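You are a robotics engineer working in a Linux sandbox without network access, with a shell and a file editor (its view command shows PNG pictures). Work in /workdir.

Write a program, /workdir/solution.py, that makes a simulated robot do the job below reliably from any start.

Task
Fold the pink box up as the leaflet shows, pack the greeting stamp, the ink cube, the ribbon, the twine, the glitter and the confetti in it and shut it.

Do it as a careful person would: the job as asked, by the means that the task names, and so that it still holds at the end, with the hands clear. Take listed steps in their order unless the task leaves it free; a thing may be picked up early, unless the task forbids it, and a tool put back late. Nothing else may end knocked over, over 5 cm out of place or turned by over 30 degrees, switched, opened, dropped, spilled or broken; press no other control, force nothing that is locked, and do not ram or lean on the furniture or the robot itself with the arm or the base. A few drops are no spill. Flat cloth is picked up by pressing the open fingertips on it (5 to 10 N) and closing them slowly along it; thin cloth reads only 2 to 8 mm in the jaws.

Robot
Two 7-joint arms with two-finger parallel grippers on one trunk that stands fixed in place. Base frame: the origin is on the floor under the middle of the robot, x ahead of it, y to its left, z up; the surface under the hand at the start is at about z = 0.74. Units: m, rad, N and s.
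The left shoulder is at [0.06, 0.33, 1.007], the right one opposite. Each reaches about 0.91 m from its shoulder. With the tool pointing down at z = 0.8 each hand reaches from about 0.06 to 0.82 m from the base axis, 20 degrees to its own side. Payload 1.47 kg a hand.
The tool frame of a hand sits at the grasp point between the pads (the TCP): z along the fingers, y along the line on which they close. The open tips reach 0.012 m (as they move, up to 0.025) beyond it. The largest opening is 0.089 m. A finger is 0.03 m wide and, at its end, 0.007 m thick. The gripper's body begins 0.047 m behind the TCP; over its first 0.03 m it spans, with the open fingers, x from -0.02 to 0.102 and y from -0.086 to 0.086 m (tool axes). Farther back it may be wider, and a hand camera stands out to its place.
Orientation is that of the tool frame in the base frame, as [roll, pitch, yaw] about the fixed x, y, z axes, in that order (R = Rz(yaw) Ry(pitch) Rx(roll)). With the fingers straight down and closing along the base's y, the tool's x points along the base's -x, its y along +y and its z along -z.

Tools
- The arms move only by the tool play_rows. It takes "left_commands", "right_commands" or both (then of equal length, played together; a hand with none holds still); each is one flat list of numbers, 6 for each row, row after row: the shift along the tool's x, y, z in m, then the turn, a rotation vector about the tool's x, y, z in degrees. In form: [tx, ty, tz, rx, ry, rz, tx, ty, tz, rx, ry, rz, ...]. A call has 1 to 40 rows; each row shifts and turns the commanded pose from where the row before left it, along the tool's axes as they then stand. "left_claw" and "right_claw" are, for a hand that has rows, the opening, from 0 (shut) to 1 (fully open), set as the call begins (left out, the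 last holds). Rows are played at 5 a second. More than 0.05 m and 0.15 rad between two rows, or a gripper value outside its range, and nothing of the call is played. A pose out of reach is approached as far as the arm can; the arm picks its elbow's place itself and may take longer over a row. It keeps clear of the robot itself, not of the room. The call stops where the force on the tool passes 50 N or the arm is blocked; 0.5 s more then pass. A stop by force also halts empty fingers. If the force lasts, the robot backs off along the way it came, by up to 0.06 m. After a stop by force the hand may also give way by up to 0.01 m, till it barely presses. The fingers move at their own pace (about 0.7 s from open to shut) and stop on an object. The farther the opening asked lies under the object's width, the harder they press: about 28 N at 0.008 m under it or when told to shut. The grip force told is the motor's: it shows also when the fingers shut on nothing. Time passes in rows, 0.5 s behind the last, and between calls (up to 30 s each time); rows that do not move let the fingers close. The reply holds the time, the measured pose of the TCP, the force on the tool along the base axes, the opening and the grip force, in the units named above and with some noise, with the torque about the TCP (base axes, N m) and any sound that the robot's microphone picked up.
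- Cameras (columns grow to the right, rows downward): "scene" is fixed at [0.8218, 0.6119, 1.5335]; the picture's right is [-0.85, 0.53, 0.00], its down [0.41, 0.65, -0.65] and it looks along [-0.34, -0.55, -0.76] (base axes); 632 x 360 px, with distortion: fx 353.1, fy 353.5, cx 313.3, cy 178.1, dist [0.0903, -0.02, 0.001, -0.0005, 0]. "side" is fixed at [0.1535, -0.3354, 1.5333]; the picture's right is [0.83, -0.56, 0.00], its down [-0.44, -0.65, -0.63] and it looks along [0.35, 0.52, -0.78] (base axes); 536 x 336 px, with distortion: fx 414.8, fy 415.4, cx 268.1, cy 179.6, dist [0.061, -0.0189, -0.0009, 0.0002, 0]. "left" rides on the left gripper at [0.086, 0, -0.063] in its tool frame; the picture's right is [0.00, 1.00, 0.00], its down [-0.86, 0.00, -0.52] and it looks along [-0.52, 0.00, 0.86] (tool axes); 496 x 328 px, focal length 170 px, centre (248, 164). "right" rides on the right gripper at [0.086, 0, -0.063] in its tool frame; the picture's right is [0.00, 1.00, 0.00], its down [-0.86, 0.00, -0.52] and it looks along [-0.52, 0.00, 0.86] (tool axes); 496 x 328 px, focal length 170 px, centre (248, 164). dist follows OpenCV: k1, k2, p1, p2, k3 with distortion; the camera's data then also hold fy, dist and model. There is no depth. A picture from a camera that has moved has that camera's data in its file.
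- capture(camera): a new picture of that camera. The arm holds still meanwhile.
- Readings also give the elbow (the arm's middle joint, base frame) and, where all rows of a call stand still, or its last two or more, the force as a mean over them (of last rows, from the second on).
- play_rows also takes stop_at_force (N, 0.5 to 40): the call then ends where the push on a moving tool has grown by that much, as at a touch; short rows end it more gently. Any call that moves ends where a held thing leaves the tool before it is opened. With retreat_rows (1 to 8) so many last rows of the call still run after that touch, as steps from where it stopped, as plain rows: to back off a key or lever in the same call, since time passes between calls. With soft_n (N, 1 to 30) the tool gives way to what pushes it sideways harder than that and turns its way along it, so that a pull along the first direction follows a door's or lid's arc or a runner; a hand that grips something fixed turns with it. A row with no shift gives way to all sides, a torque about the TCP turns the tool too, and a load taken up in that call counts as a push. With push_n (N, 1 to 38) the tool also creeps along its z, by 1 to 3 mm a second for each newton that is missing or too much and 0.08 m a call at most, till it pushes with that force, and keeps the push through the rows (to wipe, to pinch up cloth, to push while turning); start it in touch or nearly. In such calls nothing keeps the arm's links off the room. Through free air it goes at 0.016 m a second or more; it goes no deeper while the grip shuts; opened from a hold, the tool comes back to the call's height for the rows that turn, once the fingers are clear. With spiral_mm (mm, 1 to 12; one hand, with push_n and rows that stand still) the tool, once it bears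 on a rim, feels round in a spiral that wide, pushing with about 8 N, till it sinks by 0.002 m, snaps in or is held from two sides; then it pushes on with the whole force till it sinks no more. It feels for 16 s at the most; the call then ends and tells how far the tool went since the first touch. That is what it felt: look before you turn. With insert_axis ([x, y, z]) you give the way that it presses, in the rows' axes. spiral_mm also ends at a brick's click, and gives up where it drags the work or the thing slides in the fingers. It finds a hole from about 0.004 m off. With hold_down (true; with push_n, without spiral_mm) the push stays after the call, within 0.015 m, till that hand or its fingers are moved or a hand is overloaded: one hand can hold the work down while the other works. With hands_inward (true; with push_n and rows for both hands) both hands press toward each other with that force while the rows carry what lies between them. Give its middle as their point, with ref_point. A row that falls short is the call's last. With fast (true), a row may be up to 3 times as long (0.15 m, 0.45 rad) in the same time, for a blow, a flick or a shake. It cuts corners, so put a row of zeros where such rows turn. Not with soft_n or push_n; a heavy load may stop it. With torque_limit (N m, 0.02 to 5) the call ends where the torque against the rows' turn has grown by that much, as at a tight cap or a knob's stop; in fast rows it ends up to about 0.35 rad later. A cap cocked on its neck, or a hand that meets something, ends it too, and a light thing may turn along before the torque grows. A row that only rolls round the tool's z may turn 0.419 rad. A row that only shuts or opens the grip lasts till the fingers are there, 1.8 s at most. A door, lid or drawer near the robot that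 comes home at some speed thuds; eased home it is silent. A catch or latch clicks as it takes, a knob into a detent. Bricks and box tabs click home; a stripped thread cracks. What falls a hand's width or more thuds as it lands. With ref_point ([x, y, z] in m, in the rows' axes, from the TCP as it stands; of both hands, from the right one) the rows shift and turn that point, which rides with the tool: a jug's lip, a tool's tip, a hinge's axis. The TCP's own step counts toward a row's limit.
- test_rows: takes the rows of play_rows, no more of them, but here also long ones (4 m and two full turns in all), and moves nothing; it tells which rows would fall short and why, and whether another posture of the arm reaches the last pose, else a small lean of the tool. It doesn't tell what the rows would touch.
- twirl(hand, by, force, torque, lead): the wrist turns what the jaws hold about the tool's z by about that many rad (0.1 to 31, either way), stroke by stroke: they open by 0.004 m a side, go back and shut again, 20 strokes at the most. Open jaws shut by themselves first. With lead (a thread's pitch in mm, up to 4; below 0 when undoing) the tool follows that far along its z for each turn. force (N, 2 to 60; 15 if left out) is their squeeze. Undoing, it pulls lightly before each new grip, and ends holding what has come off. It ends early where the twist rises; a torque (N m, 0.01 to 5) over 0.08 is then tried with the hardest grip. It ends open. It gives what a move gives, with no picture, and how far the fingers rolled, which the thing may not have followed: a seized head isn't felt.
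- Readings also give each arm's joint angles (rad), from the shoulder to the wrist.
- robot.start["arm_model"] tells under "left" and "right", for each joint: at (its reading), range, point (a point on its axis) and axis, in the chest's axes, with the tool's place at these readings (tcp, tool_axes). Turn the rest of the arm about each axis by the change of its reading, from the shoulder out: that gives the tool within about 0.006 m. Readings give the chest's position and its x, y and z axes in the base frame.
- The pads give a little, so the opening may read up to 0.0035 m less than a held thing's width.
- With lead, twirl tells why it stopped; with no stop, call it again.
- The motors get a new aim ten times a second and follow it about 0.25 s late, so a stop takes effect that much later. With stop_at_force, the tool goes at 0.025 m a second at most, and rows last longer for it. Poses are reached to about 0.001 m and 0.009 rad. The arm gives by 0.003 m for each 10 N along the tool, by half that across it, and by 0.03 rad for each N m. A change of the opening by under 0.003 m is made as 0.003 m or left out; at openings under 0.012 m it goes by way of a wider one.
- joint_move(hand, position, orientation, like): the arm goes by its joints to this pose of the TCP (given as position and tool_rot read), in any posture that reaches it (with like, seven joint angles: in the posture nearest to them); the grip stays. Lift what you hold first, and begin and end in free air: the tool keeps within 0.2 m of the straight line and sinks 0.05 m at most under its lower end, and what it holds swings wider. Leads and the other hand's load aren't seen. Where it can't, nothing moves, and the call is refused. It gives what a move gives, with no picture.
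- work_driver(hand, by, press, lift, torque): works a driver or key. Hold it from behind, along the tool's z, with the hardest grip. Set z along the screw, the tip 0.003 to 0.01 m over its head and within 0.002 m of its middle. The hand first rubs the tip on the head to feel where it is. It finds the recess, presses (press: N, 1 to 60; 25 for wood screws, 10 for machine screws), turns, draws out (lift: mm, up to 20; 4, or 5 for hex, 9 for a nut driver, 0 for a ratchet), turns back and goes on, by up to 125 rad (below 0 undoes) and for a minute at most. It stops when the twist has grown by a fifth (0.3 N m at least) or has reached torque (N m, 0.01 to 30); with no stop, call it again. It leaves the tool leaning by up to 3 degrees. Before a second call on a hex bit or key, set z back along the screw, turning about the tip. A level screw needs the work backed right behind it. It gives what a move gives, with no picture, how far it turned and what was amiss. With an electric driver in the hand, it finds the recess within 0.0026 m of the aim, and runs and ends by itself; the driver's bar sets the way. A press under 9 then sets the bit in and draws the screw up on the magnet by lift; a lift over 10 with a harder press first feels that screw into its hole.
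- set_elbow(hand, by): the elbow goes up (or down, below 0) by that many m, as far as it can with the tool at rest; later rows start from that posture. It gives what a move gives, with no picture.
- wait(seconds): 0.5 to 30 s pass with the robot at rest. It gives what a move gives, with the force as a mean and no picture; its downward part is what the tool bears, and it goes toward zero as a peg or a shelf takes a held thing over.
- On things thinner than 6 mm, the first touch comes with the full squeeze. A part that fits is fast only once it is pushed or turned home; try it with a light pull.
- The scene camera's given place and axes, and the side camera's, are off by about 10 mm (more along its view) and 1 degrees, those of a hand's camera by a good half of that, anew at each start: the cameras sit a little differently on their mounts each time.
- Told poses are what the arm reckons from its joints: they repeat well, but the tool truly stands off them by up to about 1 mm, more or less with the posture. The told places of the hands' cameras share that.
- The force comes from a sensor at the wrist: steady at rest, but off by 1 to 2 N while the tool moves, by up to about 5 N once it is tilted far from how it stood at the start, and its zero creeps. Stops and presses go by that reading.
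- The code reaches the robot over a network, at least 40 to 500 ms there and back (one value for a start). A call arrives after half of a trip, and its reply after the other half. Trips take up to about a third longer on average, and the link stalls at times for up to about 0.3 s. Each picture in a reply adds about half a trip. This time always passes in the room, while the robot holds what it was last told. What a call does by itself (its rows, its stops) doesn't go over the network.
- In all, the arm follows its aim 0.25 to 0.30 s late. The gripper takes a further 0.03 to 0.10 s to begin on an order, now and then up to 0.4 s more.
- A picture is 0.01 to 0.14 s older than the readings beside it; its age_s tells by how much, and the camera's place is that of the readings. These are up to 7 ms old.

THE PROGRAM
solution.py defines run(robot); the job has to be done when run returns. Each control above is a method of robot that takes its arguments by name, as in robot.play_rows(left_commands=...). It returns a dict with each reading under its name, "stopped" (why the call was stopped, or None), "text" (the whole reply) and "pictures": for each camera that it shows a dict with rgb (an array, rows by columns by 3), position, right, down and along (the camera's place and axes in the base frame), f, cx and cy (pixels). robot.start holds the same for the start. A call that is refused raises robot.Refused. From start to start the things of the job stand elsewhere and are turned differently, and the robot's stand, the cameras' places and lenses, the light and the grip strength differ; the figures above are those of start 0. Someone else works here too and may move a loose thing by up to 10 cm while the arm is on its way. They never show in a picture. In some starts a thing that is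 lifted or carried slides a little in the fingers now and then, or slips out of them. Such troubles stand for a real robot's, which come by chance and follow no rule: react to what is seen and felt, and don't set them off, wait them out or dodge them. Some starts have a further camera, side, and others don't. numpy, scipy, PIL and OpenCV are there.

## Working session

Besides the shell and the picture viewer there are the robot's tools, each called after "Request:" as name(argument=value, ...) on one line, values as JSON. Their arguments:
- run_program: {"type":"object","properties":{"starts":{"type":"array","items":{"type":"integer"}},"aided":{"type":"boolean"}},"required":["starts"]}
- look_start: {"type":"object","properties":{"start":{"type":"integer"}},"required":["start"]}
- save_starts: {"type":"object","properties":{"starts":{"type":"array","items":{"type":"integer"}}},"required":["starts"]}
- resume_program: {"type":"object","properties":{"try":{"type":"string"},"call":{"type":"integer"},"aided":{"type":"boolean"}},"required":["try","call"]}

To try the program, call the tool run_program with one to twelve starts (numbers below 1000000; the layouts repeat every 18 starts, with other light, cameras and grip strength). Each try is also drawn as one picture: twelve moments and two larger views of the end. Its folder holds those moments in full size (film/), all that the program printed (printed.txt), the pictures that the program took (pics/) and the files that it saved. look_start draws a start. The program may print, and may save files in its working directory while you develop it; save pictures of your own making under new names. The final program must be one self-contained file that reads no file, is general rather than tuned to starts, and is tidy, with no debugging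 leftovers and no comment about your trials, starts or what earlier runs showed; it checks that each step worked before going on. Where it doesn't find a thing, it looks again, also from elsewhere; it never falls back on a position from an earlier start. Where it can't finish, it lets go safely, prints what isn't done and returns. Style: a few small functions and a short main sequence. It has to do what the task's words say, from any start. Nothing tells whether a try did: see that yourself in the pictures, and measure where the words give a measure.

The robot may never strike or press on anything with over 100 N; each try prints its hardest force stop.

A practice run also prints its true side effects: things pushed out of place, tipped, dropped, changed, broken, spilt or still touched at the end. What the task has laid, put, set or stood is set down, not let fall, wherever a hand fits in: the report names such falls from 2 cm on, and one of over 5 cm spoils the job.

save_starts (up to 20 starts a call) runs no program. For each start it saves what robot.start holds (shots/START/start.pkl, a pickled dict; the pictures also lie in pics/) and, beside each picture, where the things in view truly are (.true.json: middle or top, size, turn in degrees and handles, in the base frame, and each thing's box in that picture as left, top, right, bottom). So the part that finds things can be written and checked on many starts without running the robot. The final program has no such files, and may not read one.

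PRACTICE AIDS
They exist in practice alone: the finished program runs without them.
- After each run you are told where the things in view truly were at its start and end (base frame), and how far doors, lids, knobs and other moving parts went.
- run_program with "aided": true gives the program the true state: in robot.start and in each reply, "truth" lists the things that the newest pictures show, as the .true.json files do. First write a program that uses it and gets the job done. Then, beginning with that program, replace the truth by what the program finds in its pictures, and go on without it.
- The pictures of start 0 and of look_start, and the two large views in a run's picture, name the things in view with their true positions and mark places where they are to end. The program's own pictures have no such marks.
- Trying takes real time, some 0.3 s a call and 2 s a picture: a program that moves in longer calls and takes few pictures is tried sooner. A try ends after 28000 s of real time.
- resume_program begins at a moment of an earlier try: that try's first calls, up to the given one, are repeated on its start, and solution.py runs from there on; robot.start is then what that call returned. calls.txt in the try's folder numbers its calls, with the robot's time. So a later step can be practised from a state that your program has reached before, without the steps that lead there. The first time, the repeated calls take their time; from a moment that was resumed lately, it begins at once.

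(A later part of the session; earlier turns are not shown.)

View /workdir/v/a.png

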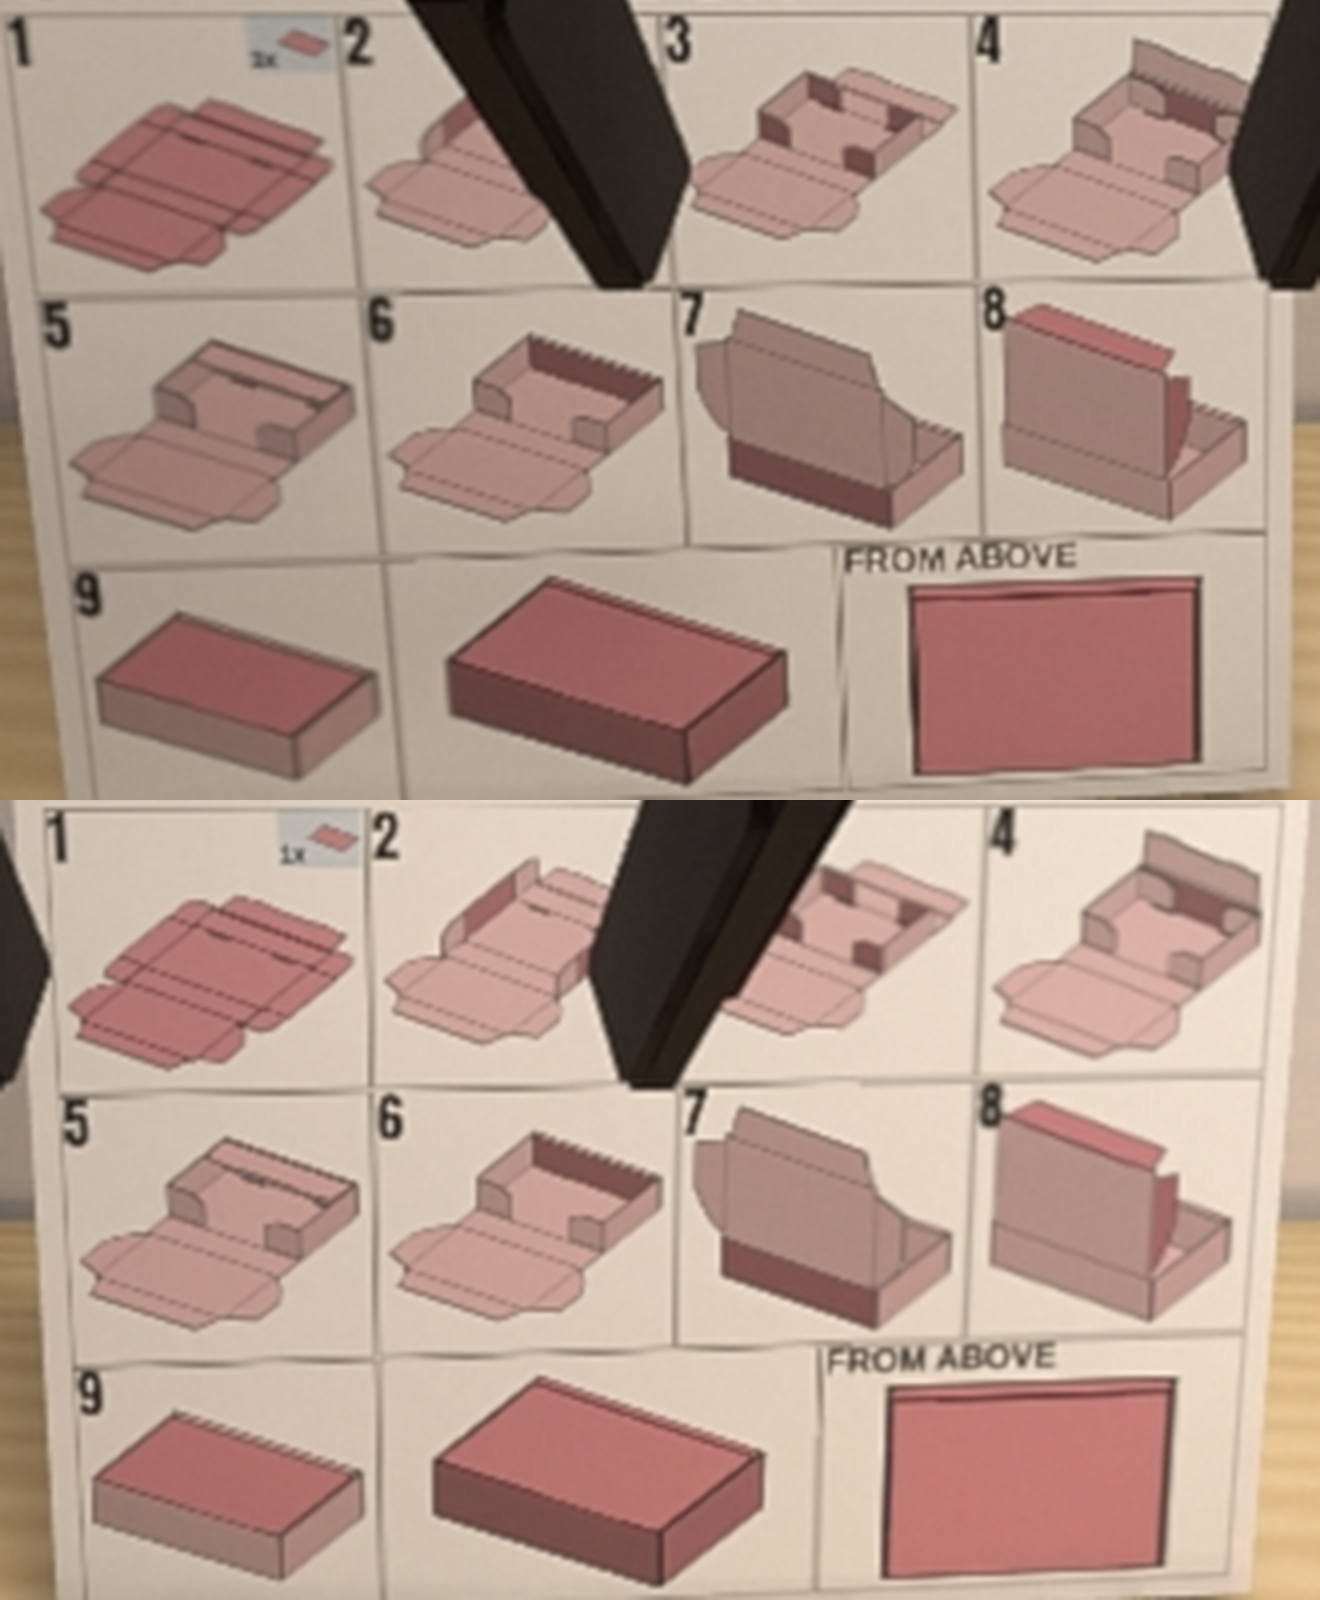

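View /workdir/v/b.png

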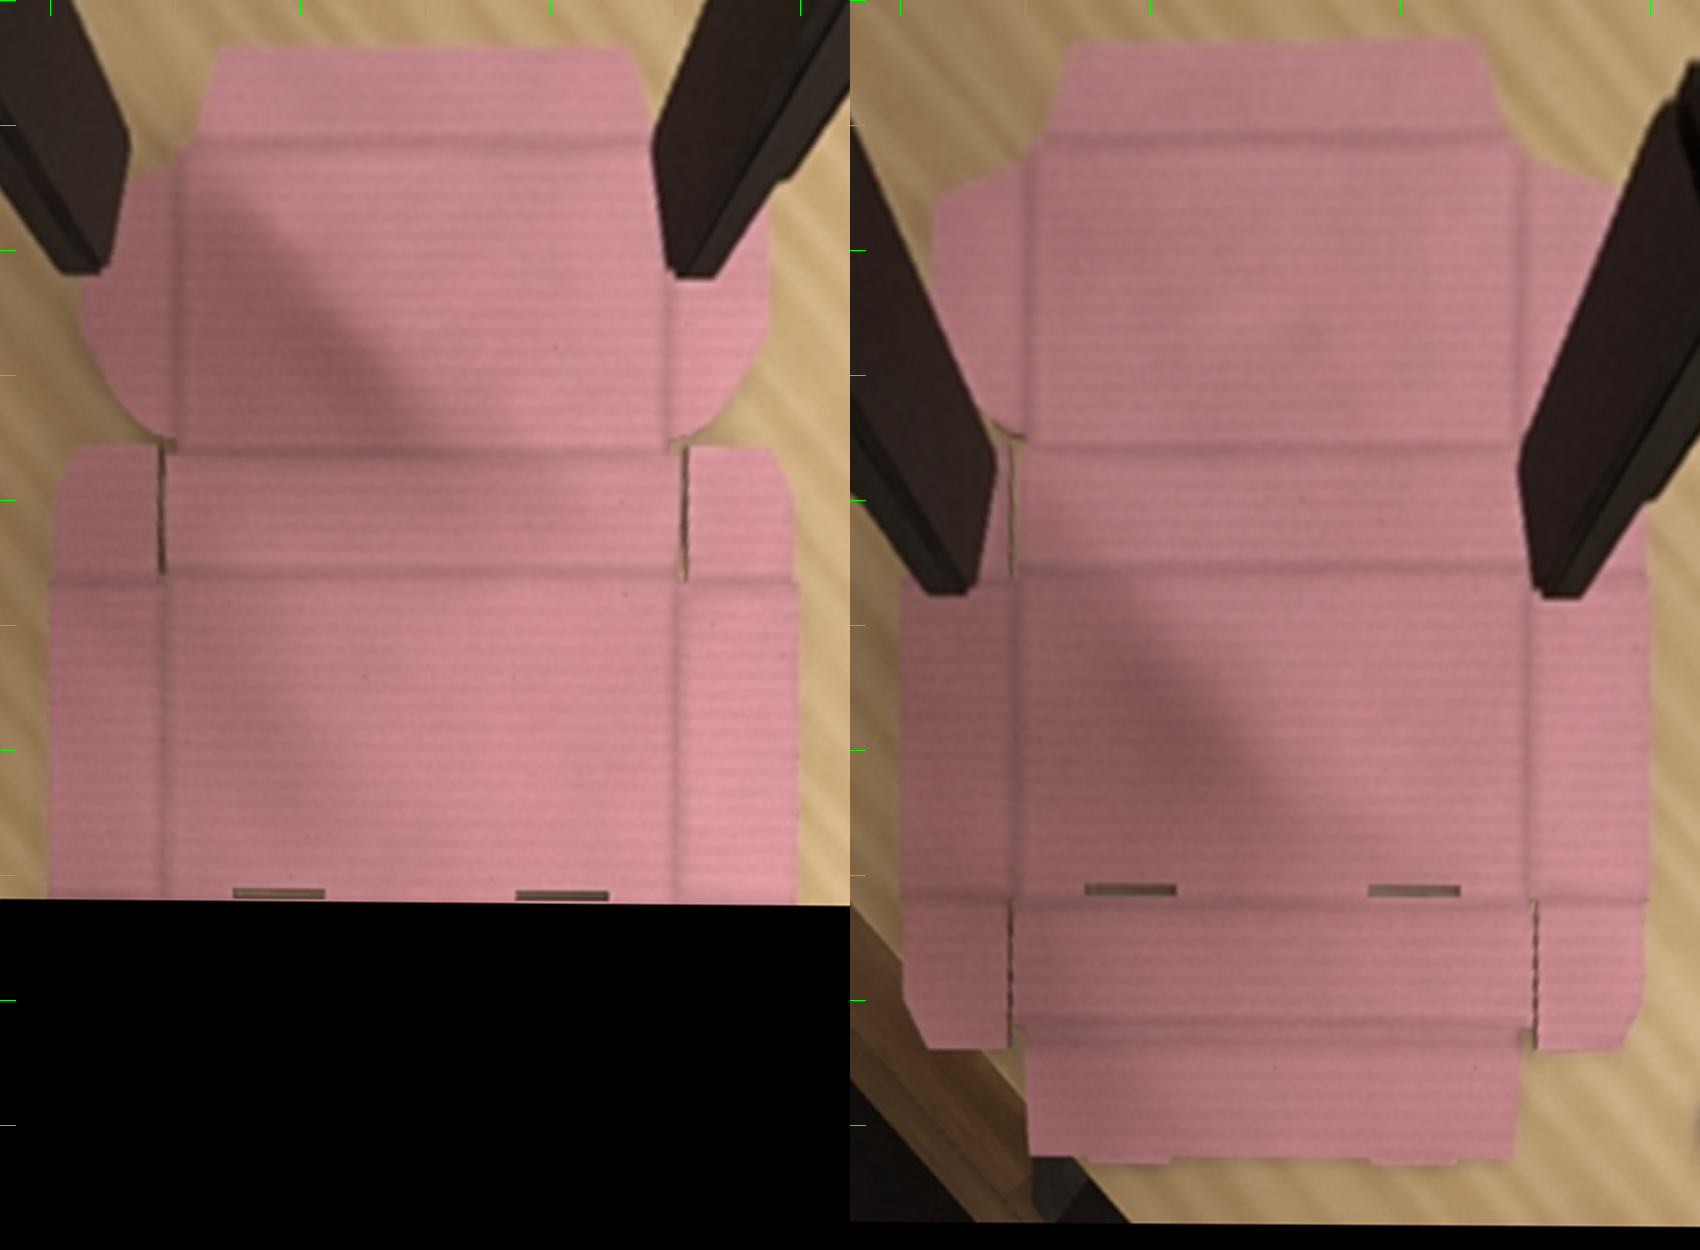

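```bash
cd /workdir
cat > lib1.py <<'E'
import numpy as np, cv2
from scipy.spatial.transform import Rotation as Ro
np.set_printoptions(precision=1,suppress=True,linewidth=200)
def rot(axis,deg): 
    a=np.asarray(axis,float); return Ro.from_rotvec(a/np.linalg.norm(a)*np.radians(deg)).as_matrix()
X,Y,Z=np.eye(3)
def tool(cam=-90,lean=0,to=0):
    "box frame: camera side heading cam, wrist leaning by lean toward heading to"
    R=rot(Z,cam)@np.diag([1.,-1,-1])
    return rot([-np.sin(np.radians(to)),np.cos(np.radians(to)),0],lean)@R
class Bot:
    def __init__(s,robot):
        s.r=robot; s.last=robot.start; s.o=np.zeros(3); s.B=np.eye(3); s.T={}
    def frame(s,x,y,yaw,z=0.74): s.o=np.array([x,y,z]); s.B=rot(Z,yaw)
    def pose(s,h):
        return s.B.T@(np.array(s.last[h+'_position'])-s.o)*1000,s.B.T@Ro.from_euler('xyz',s.last[h+'_tool_rot']).as_matrix()
    def force(s,h): return s.B.T@np.array(s.last[h+'_force'])
    def rows(s,h,poses,step=40,turn=0.13):
        p,R=s.pose(h); out=[]
        for q,Q in poses:
            q=np.asarray(q,float); Q=R if Q is None else Q; w=Ro.from_matrix(R.T@Q).as_rotvec()
            n=max(1,int(np.ceil(max(np.linalg.norm(q-p)/step,np.linalg.norm(w)/turn))))
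            d=(q-p)/n/1000; dR=Ro.from_rotvec(w/n).as_matrix()
            for i in range(n):
                out.append(list(R.T@d)+list(np.degrees(w/n))); R=R@dR
            p,R=q,Q
        return out
    def go(s,h,poses,claw=None,step=40,turn=0.13,**kw):
        if isinstance(poses,tuple): poses=[poses]
        rows=s.rows(h,poses,step,turn)
        for i in range(0,len(rows),40):
            a={h+'_commands':[float(x) for r in rows[i:i+40] for x in r]}
            if claw is not None: a[h+'_claw']=claw
            s.last=s.r.play_rows(**a,**kw)
            if s.last['stopped']: break
        s.tell(h,poses[-1][0]); return s.last
    def rel(s,h,d,claw=None,n=1,**kw):
        p,R=s.pose(h); a={h+'_commands':[float(x) for x in R.T@np.array(d)/1000/n]+[0,0,0]}
        a[h+'_commands']*=n
        if claw is not None: a[h+'_claw']=claw
        s.last=s.r.play_rows(**a,**kw); s.tell(h,p+d); return s.last
    def tell(s,h,q):
        p,R=s.pose(h)
        extra=[l for l in s.last['text'].split('\n') if l and not l.startswith(('left','right','chest','time_s'))]
        print(f"t{s.last['time_s']:.0f}",h[0].upper(),p,'e',p-q,'F',s.force(h),'w%.1f'%(s.last[h+'_grip_width']*1000),' | '.join(extra)[:160])
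    def look(s,cam='scene'):
        s.last=s.r.capture(camera=cam); o=[]
        for t in s.last.get('truth',[]):
            s.T[t['name']]=t
            if 'now' in t: o.append('%s=%.0f'%(''.join(w[0] for w in t['name'].split()[2:]),t['now']))
            if t['name']=='pink box': o.append('box %s yaw %s tilt %s;'%(s.B.T@(np.array(t['centre'])-s.o)*1000,t['yaw'],t['tilt']))
        print('  LOOK',cam,' '.join(o))
E
cat > e1.py <<'E'
def run(robot):
    b=Bot(robot); b.frame(0.463,0.192,-88)
    R=tool(-90,25,0)
    b.go('left',([-150,0,200],tool()),claw=1)
    b.go('right',[([120,0,150],R),([60,0,40],R)],claw=0)
    b.go('right',([60,0,15],R),stop_at_force=3)
    b.rel('right',[0,0,0],n=2)
    b.rel('right',[0,0,-2],n=2)
    b.rel('right',[0,0,0],n=2)
    b.rel('right',[0,0,0],n=2)
    b.rel('right',[0,0,0],n=4,push_n=12,hold_down=True)
    print(b.last['text'])
    L=tool(-90,4,180)
    b.go('left',([-112,0,30],L))
    b.go('left',([-112,0,5],L),stop_at_force=3)
    b.rel('left',[0,0,0],n=2)
    b.rel('left',[0,0,1],n=2)
    b.look('left')
    b.rel('left',[15,0,0],n=15,stop_at_force=3)
    b.rel('left',[0,0,0],n=2)
    b.look('left')
    for i in range(4):
        b.rel('left',[0.5+0.3*i,0,3],n=2)
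        b.look('left')
E
cat lib1.py e1.py > solution.py
```

```text
(no output)
```

Request:
run_program(starts=[4], aided=true)

```text
start 4: the program crashed; ended at 20 s after 13 calls; force stops 0; side effects: swap box is still touched; picture: runs/003_start4/film.png
truly, at the start (base frame, m): pink box middle [0.463, 0.192, 0.741], turned -88.0 degrees; greeting stamp middle [0.482, -0.355, 0.757], turned 9.0 degrees; pink box inside top [0.465, 0.192, 0.743], turned -88.0 degrees; ink cube middle [0.571, -0.346, 0.757], turned -5.0 degrees; ribbon middle [0.472, -0.178, 0.757], turned -6.0 degrees; twine middle [0.564, -0.173, 0.757], turned 12.0 degrees; glitter middle [0.474, -0.268, 0.757], turned 10.0 degrees; confetti middle [0.566, -0.263, 0.757], turned -4.0 degrees; pink box right front ear middle [0.375, 0.064, 0.741], turned to -0.0 degrees (shut 90.0, open 0.0); pink box right side middle [0.468, 0.067, 0.741], turned to 0.0 degrees (shut 90.0, open 0.0); pink box front wall middle [0.373, 0.189, 0.741], turned to -0.0 degrees (shut 90.0, open 0.0); pink box wall top middle [0.346, 0.188, 0.741], turned to -0.0 degrees (shut 90.0, open 0.0); pink box inner wall middle [0.32, 0.187, 0.741], turned to -0.0 degrees (shut 90.0, open 0.0); project board middle [0.522, -0.263, 0.744], turned 3.0 degrees; pink box right back ear middle [0.557, 0.07, 0.741], turned to 0.0 degrees (shut 90.0, open 0.0); pink box back wall middle [0.554, 0.195, 0.741], turned to -0.0 degrees (shut 90.0, open 0.0)
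truly, at the end (base frame, m): pink box middle [0.465, 0.196, 0.741], turned -88.0 degrees; greeting stamp middle [0.482, -0.355, 0.757], turned 9.0 degrees; pink box inside top [0.467, 0.196, 0.743], turned -88.0 degrees; ink cube middle [0.571, -0.346, 0.757], turned -5.0 degrees; ribbon middle [0.472, -0.178, 0.757], turned -6.0 degrees; twine middle [0.564, -0.173, 0.757], turned 12.0 degrees; glitter middle [0.474, -0.268, 0.757], turned 10.0 degrees; confetti middle [0.566, -0.263, 0.757], turned -4.0 degrees; pink box left side middle [0.461, 0.321, 0.741], turned to 0.0 degrees (shut 90.0, open 0.0); pink box right side middle [0.469, 0.071, 0.742], turned to 0.0 degrees (shut 90.0, open 0.0); pink box left front ear middle [0.368, 0.317, 0.742], turned to 0.0 degrees (shut 90.0, open 0.0); pink box left back ear middle [0.55, 0.324, 0.742], turned to 0.1 degrees (shut 90.0, open 0.0); pink box front wall middle [0.375, 0.193, 0.742], turned to 0.0 degrees (shut 90.0, open 0.0); pink box back wall middle [0.555, 0.199, 0.741], turned to 0.0 degrees (shut 90.0, open 0.0); pink box right back ear middle [0.559, 0.074, 0.742], turned to 0.0 degrees (shut 90.0, open 0.0); pink box right front ear middle [0.377, 0.068, 0.742], turned to 0.0 degrees (shut 90.0, open 0.0)
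truly, parts that move: pink box right front ear turns from 90 (shut) to 0 (open) degrees: -0 at the start, -0 to -0 on the way, 0 at the end; pink box right side turns from 90 (shut) to 0 (open) degrees: 0 at the start, 0 to 0 on the way, 0 at the end; pink box front wall turns from 90 (shut) to 0 (open) degrees: -0 at the start, -0 to -0 on the way, 0 at the end; pink box wall top turns from 90 (shut) to 0 (open) degrees: -0 at the start, -0 to -0 on the way, -0 at the end; pink box inner wall turns from 90 (shut) to 0 (open) degrees: -0 at the start, -0 to -0 on the way, -0 at the end; pink box right back ear turns from 90 (shut) to 0 (open) degrees: 0 at the start, 0 to 0 on the way, 0 at the end; pink box back wall turns from 90 (shut) to 0 (open) degrees: -0 at the start, -0 to -0 on the way, 0 at the end; pink box left side turns from 90 (shut) to 0 (open) degrees: 0 at the start, 0 to 0 on the way, 0 at the end
. 0. 0.] F [-0.2  0.4  0.9] w0.0 
t10 R [59.7  0.1 26.7] e [0.  0.  1.7] F [ 0.9 -0.5  3.3] w0.0 
t11 R [59.7  0.1 26.7] e [0. 0. 0.] F [ 0.8 -0.5  3.4] w0.0 
t12 R [59.6  0.1 26.7] e [-0.1  0.   0. ] F [ 0.8 -0.4  3.3] w0.0 
t14 R [57.4  1.2 25.7] e [-2.3  1.1 -1. ] F [ 3.2 -1.4 10. ] w0.0 
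time_s: 13.6
left_position: [0.458, 0.3415, 0.94]
left_tool_rot: [-3.142, -0.002, -3.108]
left_force: [0.1, 0.1, -0.2]
left_mean force: [0.09, 0.05, -0.2]
left_torque: [-0.01, 0.01, 0.01]
left_grip_width: 0.0888
left_finger_force: 0.0
left_joint angles: [0.3, -0.215, -0.314, 2.339, -0.079, 1.012, -3.074]
left_elbow: [0.0521, 0.35, 1.304]
right_position: [0.4662, 0.1347, 0.7657]
right_tool_rot: [2.704, 0.005, -3.106]
right_force: [-1.3, -3.2, 10.0]
right_mean force: [-1.21, -3.13, 8.63]
right_still pressing with: 12
right_torque: [-0.09, 0.02, 0.02]
right_grip_width: 0.0
right_finger_force: 22.8
right_joint angles: [3.068, -0.976, -2.213, 1.855, -0.826, 0.464, -1.958]
right_elbow: [0.323, -0.3071, 1.1451]
right joints allow a turn about the tool's z of: [4.887, -1.222]
chest position: [-0.0002, -0.0002, 1.0069]
chest axes: [[1.0, 0.0, 0.0002], [0.0, 1.0, 0.0001], [-0.0002, -0.0001, 1.0]]
t16 L [-111.8   -0.5   29.9] e [ 0.2 -0.5 -0.1] F [ 0.1 -0.1  0. ] w88.8 
t17 L [-112.1    0.5   15.7] e [-0.1  0.5 10.7] F [ 0.1 -0.1  0.1] w88.8 stopped in row 1 (left hand): the force on the tool changed by as much as was asked; the commanded pose now lies on the row's line, as far along as the tool got
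t18 L [-112.1    0.5   15.7] e [0. 0. 0.] F [0.  0.3 0.6] w88.8 
t19 L [-112.1   -0.2   16.7] e [-0.  -0.7  0. ] F [ 0.1 -0.1 -0.1] w88.8 
  LOOK left box [-3.9  2.1  1. ] yaw -88.0 tilt 0; ls=0 rs=0 lfe=0 lbe=0 fw=0 bw=0 rbe=0 rfe=0
Traceback (most recent call last):
  File "solution.py", line 71, in run
    b.rel('left',[15,0,0],n=15,stop_at_force=3)
    ~~~~~^^^^^^^^^^^^^^^^^^^^^^^^^^^^^^^^^^^^^^
  File "solution.py", line 38, in rel
    p,R=s.pose(h); a={h+'_commands':[float(x) for x in R.T@np.array(d)/1000/n]+[0,0,0]}
        ~~~~~~^^^
  File "solution.py", line 16, in pose
    return s.B.T@(np.array(s.last[h+'_position'])-s.o)*1000,s.B.T@Ro.from_euler('xyz',s.last[h+'_tool_rot']).as_matrix()
                           ~~~~~~^^^^^^^^^^^^^^^
KeyError: 'left_position'
```

```bash
cd /workdir; head -8 runs/003_start4/printed.txt | cut -c1-250; ls runs/003_start4/film runs/003_start4/pics
```

```text
t2 L [-150.1    0.8  200.2] e [-0.1  0.8  0.2] F [ 0.1 -0.1 -0.2] w88.8 
t6 R [60.3  0.8 38.9] e [ 0.3  0.8 -1.1] F [-0.4  0.   0. ] w0.0 
t8 R [59.7  0.1 27. ] e [-0.3  0.1 12. ] F [0.  0.1 0.8] w0.0 stopped in row 1 (right hand): the force on the tool changed by as much as was asked; the commanded pose now lies on the row's line, as far along as the tool go
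t9 R [59.7  0.1 27. ] e [0. 0. 0.] F [-0.2  0.4  0.9] w0.0 
t10 R [59.7  0.1 26.7] e [0.  0.  1.7] F [ 0.9 -0.5  3.3] w0.0 
t11 R [59.7  0.1 26.7] e [0. 0. 0.] F [ 0.8 -0.5  3.4] w0.0 
t12 R [59.6  0.1 26.7] e [-0.1  0.   0. ] F [ 0.8 -0.4  3.3] w0.0 
t14 R [57.4  1.2 25.7] e [-2.3  1.1 -1. ] F [ 3.2 -1.4 10. ] w0.0 
runs/003_start4/film:
00_0s.png
01_0s.png
02_6s.png
03_6s.png
04_6s.png
05_12s.png
06_12s.png
07_17s.png
08_17s.png
09_17s.png
10_20s.png
11_20s.png

runs/003_start4/pics:
000_left.json
000_left.png
000_right.json
000_right.png
000_scene.json
000_scene.png
000_side.json
000_side.png
016_left.json
016_left.png
```

View /workdir/runs/003_start4/film.png

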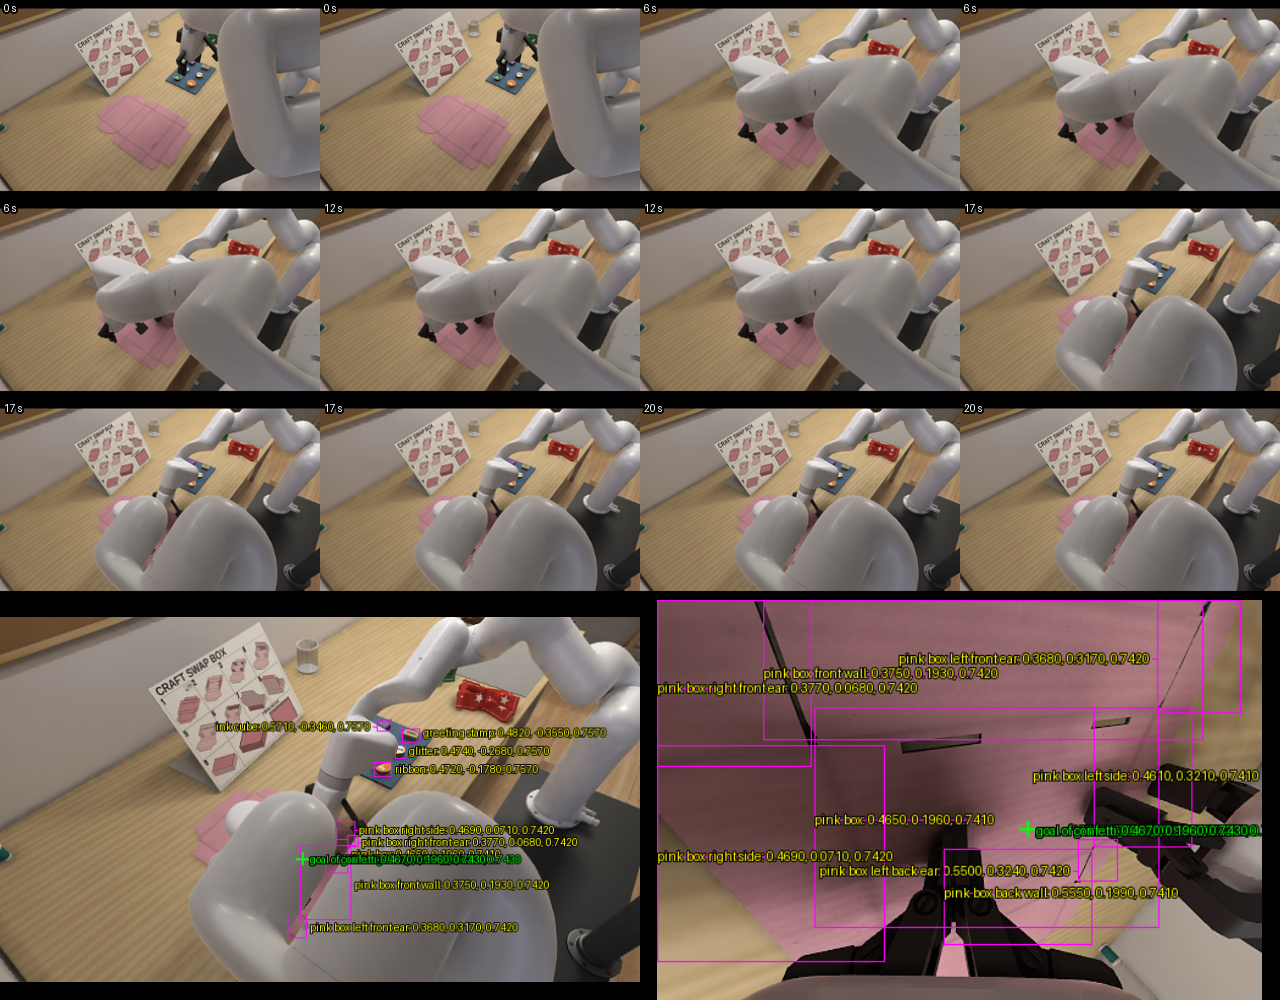

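```bash
cd /workdir; cat > lib1.py <<'E'
import numpy as np, cv2
from scipy.spatial.transform import Rotation as Ro
np.set_printoptions(precision=1,suppress=True,linewidth=200)
def rot(axis,deg): 
    a=np.asarray(axis,float); return Ro.from_rotvec(a/np.linalg.norm(a)*np.radians(deg)).as_matrix()
X,Y,Z=np.eye(3)
def tool(cam=-90,lean=0,to=0):
    "box frame: camera side heading cam, wrist leaning by lean toward heading to"
    R=rot(Z,cam)@np.diag([1.,-1,-1])
    return rot([-np.sin(np.radians(to)),np.cos(np.radians(to)),0],lean)@R
def sind(a): return np.sin(np.radians(a))
def cosd(a): return np.cos(np.radians(a))
class Bot:
    def __init__(s,robot):
        s.r=robot; s.last=robot.start
        if 'left_position' not in s.last: s.last=robot.wait(seconds=0.5)
        s.o=np.zeros(3); s.B=np.eye(3); s.T={}
        s.cmd={h:s.world(h) for h in ('left','right')}
    def frame(s,x,y,yaw,z=0.74): s.o=np.array([x,y,z])*1000; s.B=rot(Z,yaw)
    def world(s,h): return np.array(s.last[h+'_position'])*1000,Ro.from_euler('xyz',s.last[h+'_tool_rot']).as_matrix()
    def loc(s,pr): return s.B.T@(pr[0]-s.o),s.B.T@pr[1]
    def pose(s,h): return s.loc(s.world(h))
    def aim(s,h): return s.loc(s.cmd[h])
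    def force(s,h): return s.B.T@np.array(s.last.get(h+'_mean force',s.last[h+'_force']))
    def expand(s,h,poses,step,turn):
        p,R=s.aim(h); out=[]
        for q,Q in poses:
            q=p if q is None else np.asarray(q,float); Q=R if Q is None else Q; w=Ro.from_matrix(R.T@Q).as_rotvec()
            n=max(1,int(np.ceil(max(np.linalg.norm(q-p)/step,np.linalg.norm(w)/turn)-1e-6)))
            out+=[(p+(q-p)*i/n,R@Ro.from_rotvec(w*i/n).as_matrix()) for i in range(1,n+1)]
            p,R=q,Q
        return out
    def play(s,paths,claws={},quiet=False,**kw):
        n=max(len(v) for v in paths.values())
        paths={h:v+[v[-1]]*(n-len(v)) for h,v in paths.items()}
        for i in range(0,n,40):
            a={}
            for h,v in paths.items():
                p,R=s.aim(h); rows=[]
                for q,Q in v[i:i+40]:
                    rows+=list(R.T@(q-p)/1000)+list(np.degrees(Ro.from_matrix(R.T@Q).as_rotvec())); p,R=q,Q
                a[h+'_commands']=[float(x) for x in rows]
                if claws.get(h) is not None: a[h+'_claw']=claws[h]
                s.cmd[h]=(s.o+s.B@p,s.B@R)
            s.last=s.r.play_rows(**a,**kw)
            if s.last['stopped'] or 'push_n' in kw or 'soft_n' in kw:
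                for h in paths: s.cmd[h]=s.world(h)
            if s.last['stopped']: break
        if not quiet or s.last['stopped']:
            for h in paths: s.tell(h,*paths[h][-1])
        return s.last
    def go(s,h,poses,claw=None,step=40,turn=0.13,**kw):
        if isinstance(poses,tuple): poses=[poses]
        return s.play({h:s.expand(h,poses,step,turn)},{h:claw},**kw)
    def both(s,l,r,claws={},step=40,turn=0.13,**kw):
        if isinstance(l,tuple): l=[l]
        if isinstance(r,tuple): r=[r]
        return s.play({'left':s.expand('left',l,step,turn),'right':s.expand('right',r,step,turn)},claws,**kw)
    def rel(s,h,d,claw=None,n=1,**kw):
        p,R=s.aim(h)
        return s.play({h:[(p+np.array(d)*(i+1)/n,R) for i in range(n)]},{h:claw},**kw)
    def tell(s,h,q,Q):
        p,R=s.pose(h)
        extra=[l for l in s.last['text'].split('\n') if l and not l.startswith(('left','right','chest','time_s'))]
        a=np.degrees(np.linalg.norm(Ro.from_matrix(R.T@Q).as_rotvec()))
        print(f"t{s.last['time_s']:.0f}",h[0].upper(),p,'e',p-q,'%.0f'%a,'F',s.force(h),'w%.1f'%(s.last[h+'_grip_width']*1000),' | '.join(extra)[:130])
    def look(s,cam='scene',say=True):
        r=s.r.capture(camera=cam); o=[]
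        for t in r.get('truth',[]):
            s.T[t['name']]=t
            if 'now' in t: o.append('%s=%.0f'%(''.join(w[0] for w in t['name'].split()[2:]),t['now']))
            if t['name']=='pink box': o.append('box %s yaw %s tilt %s;'%(s.B.T@(np.array(t['centre'])*1000-s.o),t['yaw'],t['tilt']))
        if say: print('  LOOK',cam,' '.join(o))
        return r['pictures'][cam]
E
cat > e1.py <<'E'
def run(robot):
    b=Bot(robot); b.frame(0.514,0.093,-75)
    R=tool(-90,25,0)
    b.go('left',([-150,0,200],tool()),claw=1)
    b.go('right',[([120,0,150],R),([60,0,40],R)],claw=0)
    print(robot.test_rows(right_commands=[0,0,0.01,0,0,0])['text'])
    b.go('right',([60,0,15],R),stop_at_force=3)
    b.rel('right',[0,0,-3],n=2)
    b.rel('right',[0,0,-3],n=2)
    L=tool(-90,4,180)
    b.go('left',([-112,0,30],L))
    b.go('left',([-112,0,5],L),stop_at_force=3)
    b.rel('left',[0,0,0.5],n=2)
    b.rel('left',[15,0,0],n=15,stop_at_force=3)
    b.rel('left',[0,0,0],n=2)
    b.look('left')
    for i in range(4):
        b.rel('left',[0.5+0.3*i,0,3],n=2)
        b.look('left')
    b.look('side')
E
cat lib1.py e1.py > solution.py
cat > show.py <<'E'
import sys,glob,cv2,numpy as np
run=sorted(glob.glob('runs/*'+(sys.argv[1] if sys.argv[1]!='-' else '')+'*'))[-1]
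fs=[f for f in sorted(glob.glob(run+'/pics/*.png'))]
sel=sys.argv[2] if len(sys.argv)>2 else '4:'
cols=int(sys.argv[3]) if len(sys.argv)>3 else 3
sc=float(sys.argv[4]) if len(sys.argv)>4 else 1
if ':' in sel: fs=fs[slice(*[int(x) if x else None for x in sel.split(':')])]
else: fs=[fs[int(x)] for x in sel.split(',')]
W,H=int(496*sc),int(328*sc); ims=[]
for f in fs:
    im=cv2.imread(f)
    if 'left' in f or 'right' in f: im=im[::-1,::-1]
    im=cv2.resize(im,(W,H),interpolation=cv2.INTER_AREA if sc<=1 else cv2.INTER_CUBIC)
    g=(0.42/np.clip(im.mean()/255,0.15,0.42)); im=np.clip(im*g,0,255).astype(np.uint8)
    cv2.putText(im,f.split('/')[-1][:-4],(3,14),0,0.5,(0,255,0),1); ims.append(im)
while len(ims)%cols: ims.append(np.zeros((H,W,3),np.uint8))
cv2.imwrite('v/a.png',np.vstack([np.hstack(ims[i:i+cols]) for i in range(0,len(ims),cols)]))
print(run,len(fs))
E
```

```text
(no output)
```

Request:
run_program(starts=[11], aided=true)

```text
start 11: the program ran to its end; ended at 23 s after 21 calls; force stops 0; side effects: swap box is still touched; picture: runs/004_start11/film.png
truly, at the start (base frame, m): pink box middle [0.514, 0.093, 0.741], turned -75.0 degrees; greeting stamp middle [0.675, -0.171, 0.757], turned -176.0 degrees; pink box inside top [0.516, 0.093, 0.743], turned -75.0 degrees; ink cube middle [0.585, -0.173, 0.757], turned 170.0 degrees; ribbon middle [0.67, -0.348, 0.757], turned 169.0 degrees; twine middle [0.578, -0.346, 0.757], turned -172.0 degrees; glitter middle [0.675, -0.259, 0.757], turned -175.0 degrees; confetti middle [0.584, -0.256, 0.757], turned 172.0 degrees; pink box inner wall middle [0.375, 0.055, 0.741], turned to -0.0 degrees (shut 90.0, open 0.0); pink box wall top middle [0.401, 0.062, 0.741], turned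 to -0.0 degrees (shut 90.0, open 0.0); pink box front wall middle [0.427, 0.069, 0.741], turned to -0.0 degrees (shut 90.0, open 0.0); pink box right front ear middle [0.457, -0.052, 0.741], turned to -0.0 degrees (shut 90.0, open 0.0); pink box left front ear middle [0.392, 0.189, 0.741], turned to -0.0 degrees (shut 90.0, open 0.0); pink box right side middle [0.546, -0.028, 0.741], turned to 0.0 degrees (shut 90.0, open 0.0); napkin middle [0.493, -0.669, 0.761], its own corners [[0.504, -0.624, 0.74], [0.547, -0.715, 0.747], [0.427, -0.782, 0.74], [0.38, -0.616, 0.74]], 35% lying open; pink box left side middle [0.481, 0.213, 0.741], turned to 0.0 degrees (shut 90.0, open 0.0)
truly, at the end (base frame, m): pink box middle [0.516, 0.091, 0.741], turned -75.0 degrees; greeting stamp middle [0.675, -0.171, 0.757], turned -176.0 degrees; pink box inside top [0.517, 0.092, 0.743], turned -75.0 degrees; ink cube middle [0.585, -0.173, 0.757], turned 170.0 degrees; ribbon middle [0.67, -0.348, 0.757], turned 169.0 degrees; twine middle [0.578, -0.346, 0.757], turned -172.0 degrees; glitter middle [0.675, -0.259, 0.757], turned -175.0 degrees; confetti middle [0.584, -0.256, 0.757], turned 172.0 degrees; pink box left side middle [0.483, 0.212, 0.741], turned to 0.0 degrees (shut 90.0, open 0.0); pink box right side middle [0.548, -0.029, 0.742], turned to 0.0 degrees (shut 90.0, open 0.0); pink box left back ear middle [0.569, 0.235, 0.742], turned to 0.0 degrees (shut 90.0, open 0.0); pink box left front ear middle [0.394, 0.188, 0.742], turned to 0.0 degrees (shut 90.0, open 0.0); pink box front wall middle [0.428, 0.068, 0.742], turned to 0.0 degrees (shut 90.0, open 0.0); pink box back wall middle [0.603, 0.115, 0.741], turned to 0.0 degrees (shut 90.0, open 0.0);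 pink box right back ear middle [0.635, -0.006, 0.742], turned to 0.0 degrees (shut 90.0, open 0.0); pink box right front ear middle [0.459, -0.053, 0.742], turned to 0.0 degrees (shut 90.0, open 0.0)
truly, parts that move: pink box inner wall turns from 90 (shut) to 0 (open) degrees: -0 at the start, -0 to -0 on the way, -0 at the end; pink box wall top turns from 90 (shut) to 0 (open) degrees: -0 at the start, -0 to -0 on the way, -0 at the end; pink box front wall turns from 90 (shut) to 0 (open) degrees: -0 at the start, -0 to -0 on the way, 0 at the end; pink box right front ear turns from 90 (shut) to 0 (open) degrees: -0 at the start, -0 to -0 on the way, 0 at the end; pink box left front ear turns from 90 (shut) to 0 (open) degrees: -0 at the start, -0 to -0 on the way, 0 at the end; pink box right side turns from 90 (shut) to 0 (open) degrees: 0 at the start, 0 to 0 on the way, 0 at the end; pink box left side turns from 90 (shut) to 0 (open) degrees: 0 at the start, 0 to 0 on the way, 0 at the end; pink box left back ear turns from 90 (shut) to 0 (open) degrees: 0 at the start, 0 to 0 on the way, 0 at the end
t2 L [-150.1    0.4  199.7] e [-0.1  0.4 -0.3] 0 F [ 0.1 -0.  -0.2] w88.8 
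t6 R [60.   0.1 40.2] e [-0.   0.1  0.2] 0 F [-0.2 -0.1 -0.6] w0.0 
every row is in reach
t8 R [59.8  0.6 27.4] e [-0.2  0.6 12.4] 0 F [0.2 0.1 0.6] w0.0 stopped in row 1 (right hand): the force on the tool changed by as much as was asked; the commanded pose now lies on the row's lin
t9 R [59.6  0.4 26.9] e [-0.2 -0.3  2.5] 0 F [-0.5 -1.   4.3] w0.0 
t10 R [59.5  0.6 26.6] e [-0.3 -0.   5.2] 0 F [ 0.3 -3.2  7.9] w0.0 
t12 L [-112.1    0.6   30.2] e [-0.1  0.6  0.2] 0 F [ 0.1 -0.1  0.1] w88.8 
t13 L [-111.3    0.6   15.2] e [ 0.7  0.6 10.2] 0 F [ 0.3 -0.1  0.7] w88.8 stopped in row 1 (left hand): the force on the tool changed by as much as was asked; the commanded pose now lies on the row's line
t14 L [-111.6    0.7   15.3] e [-0.3  0.1 -0.4] 0 F [ 0.3 -0.2  0.6] w88.8 
t17 L [-103.1    0.4   15.4] e [-6.8 -0.2 -0.3] 0 F [-0.  -0.5  0.2] w88.8 stopped in row 11 (left hand): the force on the tool changed by as much as was asked; the commanded pose now lies on the row's lin
t18 L [-103.3    0.4   15.4] e [-0.2 -0.   0. ] 0 F [ 0.  -0.4  0.4] w88.8 
  LOOK left box [2.4 1.4 1. ] yaw -75.0 tilt 0; ls=0 rs=0 lbe=0 lfe=0 fw=0 bw=0 rbe=0 rfe=0
t19 L [-103.5    0.5   18.1] e [-0.9  0.1 -0.3] 0 F [-0.  -0.1 -0.1] w88.8 
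  LOOK left box [2.4 1.4 1. ] yaw -75.0 tilt 0; ls=0 rs=0 lbe=0 lfe=0 fw=0 bw=0 rbe=0 rfe=0
t21 L [-102.8    0.1   21.4] e [-1.  -0.3  0. ] 0 F [-0.1 -0.4  0.1] w88.8 
  LOOK left box [2.4 1.4 1. ] yaw -75.0 tilt 0; ls=0 rs=0 lbe=0 lfe=0 fw=0 bw=0 rbe=0 rfe=0
t22 L [-101.2    0.6   24.2] e [-0.5  0.2 -0.2] 0 F [ 0.2 -0.4 -0.4] w88.8 
  LOOK left box [2.4 1.4 1. ] yaw -75.0 tilt 0; ls=0 rs=0 lbe=0 lfe=0 fw=0 bw=0 rbe=0 rfe=0
t23 L [-99.9   0.2  27.4] e [-0.6 -0.2  0. ] 0 F [ 0.1 -0.2 -0.1] w88.8 
  LOOK left box [2.4 1.4 1. ] yaw -75.0 tilt 0; ls=0 rs=0 lbe=0 lfe=0 fw=0 bw=0 rbe=0 rfe=0
  LOOK side box [2.4 1.4 1. ] yaw -75.0 tilt 0; ls=0 rs=0 lbe=0 lfe=0 fw=0 bw=0 rbe=0 rfe=0
```

```bash
cd /workdir; cat $(ls -d runs/* | tail -1)/printed.txt | head -20 | cut -c1-300; python3 show.py - 
```

```text
t2 L [-150.1    0.4  199.7] e [-0.1  0.4 -0.3] 0 F [ 0.1 -0.  -0.2] w88.8 
t6 R [60.   0.1 40.2] e [-0.   0.1  0.2] 0 F [-0.2 -0.1 -0.6] w0.0 
every row is in reach
t8 R [59.8  0.6 27.4] e [-0.2  0.6 12.4] 0 F [0.2 0.1 0.6] w0.0 stopped in row 1 (right hand): the force on the tool changed by as much as was asked; the commanded pose now lies on the row's lin
t9 R [59.6  0.4 26.9] e [-0.2 -0.3  2.5] 0 F [-0.5 -1.   4.3] w0.0 
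t10 R [59.5  0.6 26.6] e [-0.3 -0.   5.2] 0 F [ 0.3 -3.2  7.9] w0.0 
t12 L [-112.1    0.6   30.2] e [-0.1  0.6  0.2] 0 F [ 0.1 -0.1  0.1] w88.8 
t13 L [-111.3    0.6   15.2] e [ 0.7  0.6 10.2] 0 F [ 0.3 -0.1  0.7] w88.8 stopped in row 1 (left hand): the force on the tool changed by as much as was asked; the commanded pose now lies on the row's line
t14 L [-111.6    0.7   15.3] e [-0.3  0.1 -0.4] 0 F [ 0.3 -0.2  0.6] w88.8 
t17 L [-103.1    0.4   15.4] e [-6.8 -0.2 -0.3] 0 F [-0.  -0.5  0.2] w88.8 stopped in row 11 (left hand): the force on the tool changed by as much as was asked; the commanded pose now lies on the row's lin
t18 L [-103.3    0.4   15.4] e [-0.2 -0.   0. ] 0 F [ 0.  -0.4  0.4] w88.8 
  LOOK left box [2.4 1.4 1. ] yaw -75.0 tilt 0; ls=0 rs=0 lbe=0 lfe=0 fw=0 bw=0 rbe=0 rfe=0
t19 L [-103.5    0.5   18.1] e [-0.9  0.1 -0.3] 0 F [-0.  -0.1 -0.1] w88.8 
  LOOK left box [2.4 1.4 1. ] yaw -75.0 tilt 0; ls=0 rs=0 lbe=0 lfe=0 fw=0 bw=0 rbe=0 rfe=0
t21 L [-102.8    0.1   21.4] e [-1.  -0.3  0. ] 0 F [-0.1 -0.4  0.1] w88.8 
  LOOK left box [2.4 1.4 1. ] yaw -75.0 tilt 0; ls=0 rs=0 lbe=0 lfe=0 fw=0 bw=0 rbe=0 rfe=0
t22 L [-101.2    0.6   24.2] e [-0.5  0.2 -0.2] 0 F [ 0.2 -0.4 -0.4] w88.8 
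  LOOK left box [2.4 1.4 1. ] yaw -75.0 tilt 0; ls=0 rs=0 lbe=0 lfe=0 fw=0 bw=0 rbe=0 rfe=0
t23 L [-99.9   0.2  27.4] e [-0.6 -0.2  0. ] 0 F [ 0.1 -0.2 -0.1] w88.8 
  LOOK left box [2.4 1.4 1. ] yaw -75.0 tilt 0; ls=0 rs=0 lbe=0 lfe=0 fw=0 bw=0 rbe=0 rfe=0
runs/004_start11 6
```

View /workdir/v/a.png

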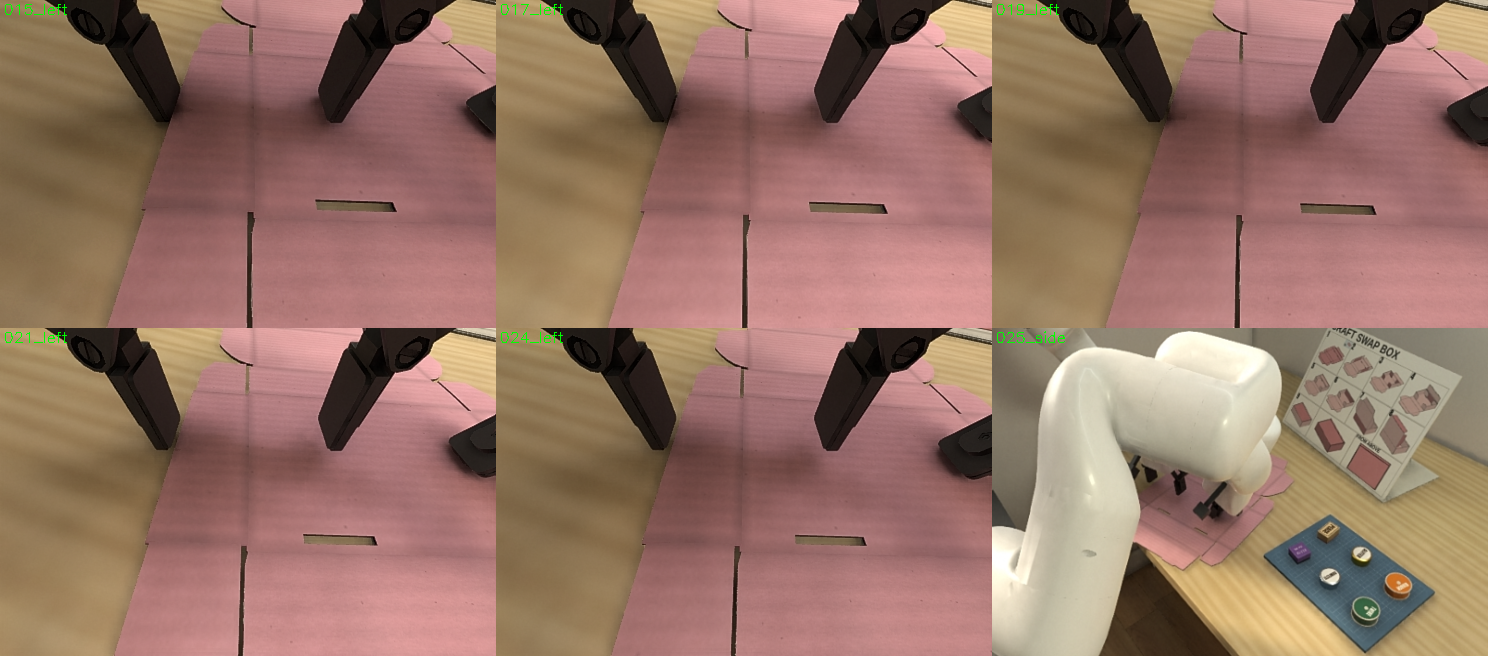

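```bash
cd /workdir; cat > e1.py <<'E'
def run(robot):
    b=Bot(robot); b.frame(0.514,0.093,-75)
    R=tool(-90,15,0)
    b.go('left',([-150,0,200],tool()),claw=1,quiet=True)
    b.go('right',[([120,0,150],R),([70,0,40],R)],claw=0,quiet=True)
    b.go('right',([70,0,15],R),stop_at_force=3)
    b.rel('right',[0,0,-6],n=2)
    b.rel('right',[0,0,-6],n=2)
    L=tool(-90,4,180)
    b.go('left',([-110,0,25],L),quiet=True)
    b.go('left',([-110,0,5],L),stop_at_force=3)
    b.rel('left',[0,0,0.5],n=2)
    for i in range(12):
        b.rel('left',[1.5,0,0],n=1)
        if b.force('left')[0]<-4: break
    b.look('left')
    for i in range(5):
        b.rel('left',[0.2+0.3*i,0,3],n=2)
        b.look('left')
E
cat lib1.py e1.py > solution.py
```

```text
(no output)
```

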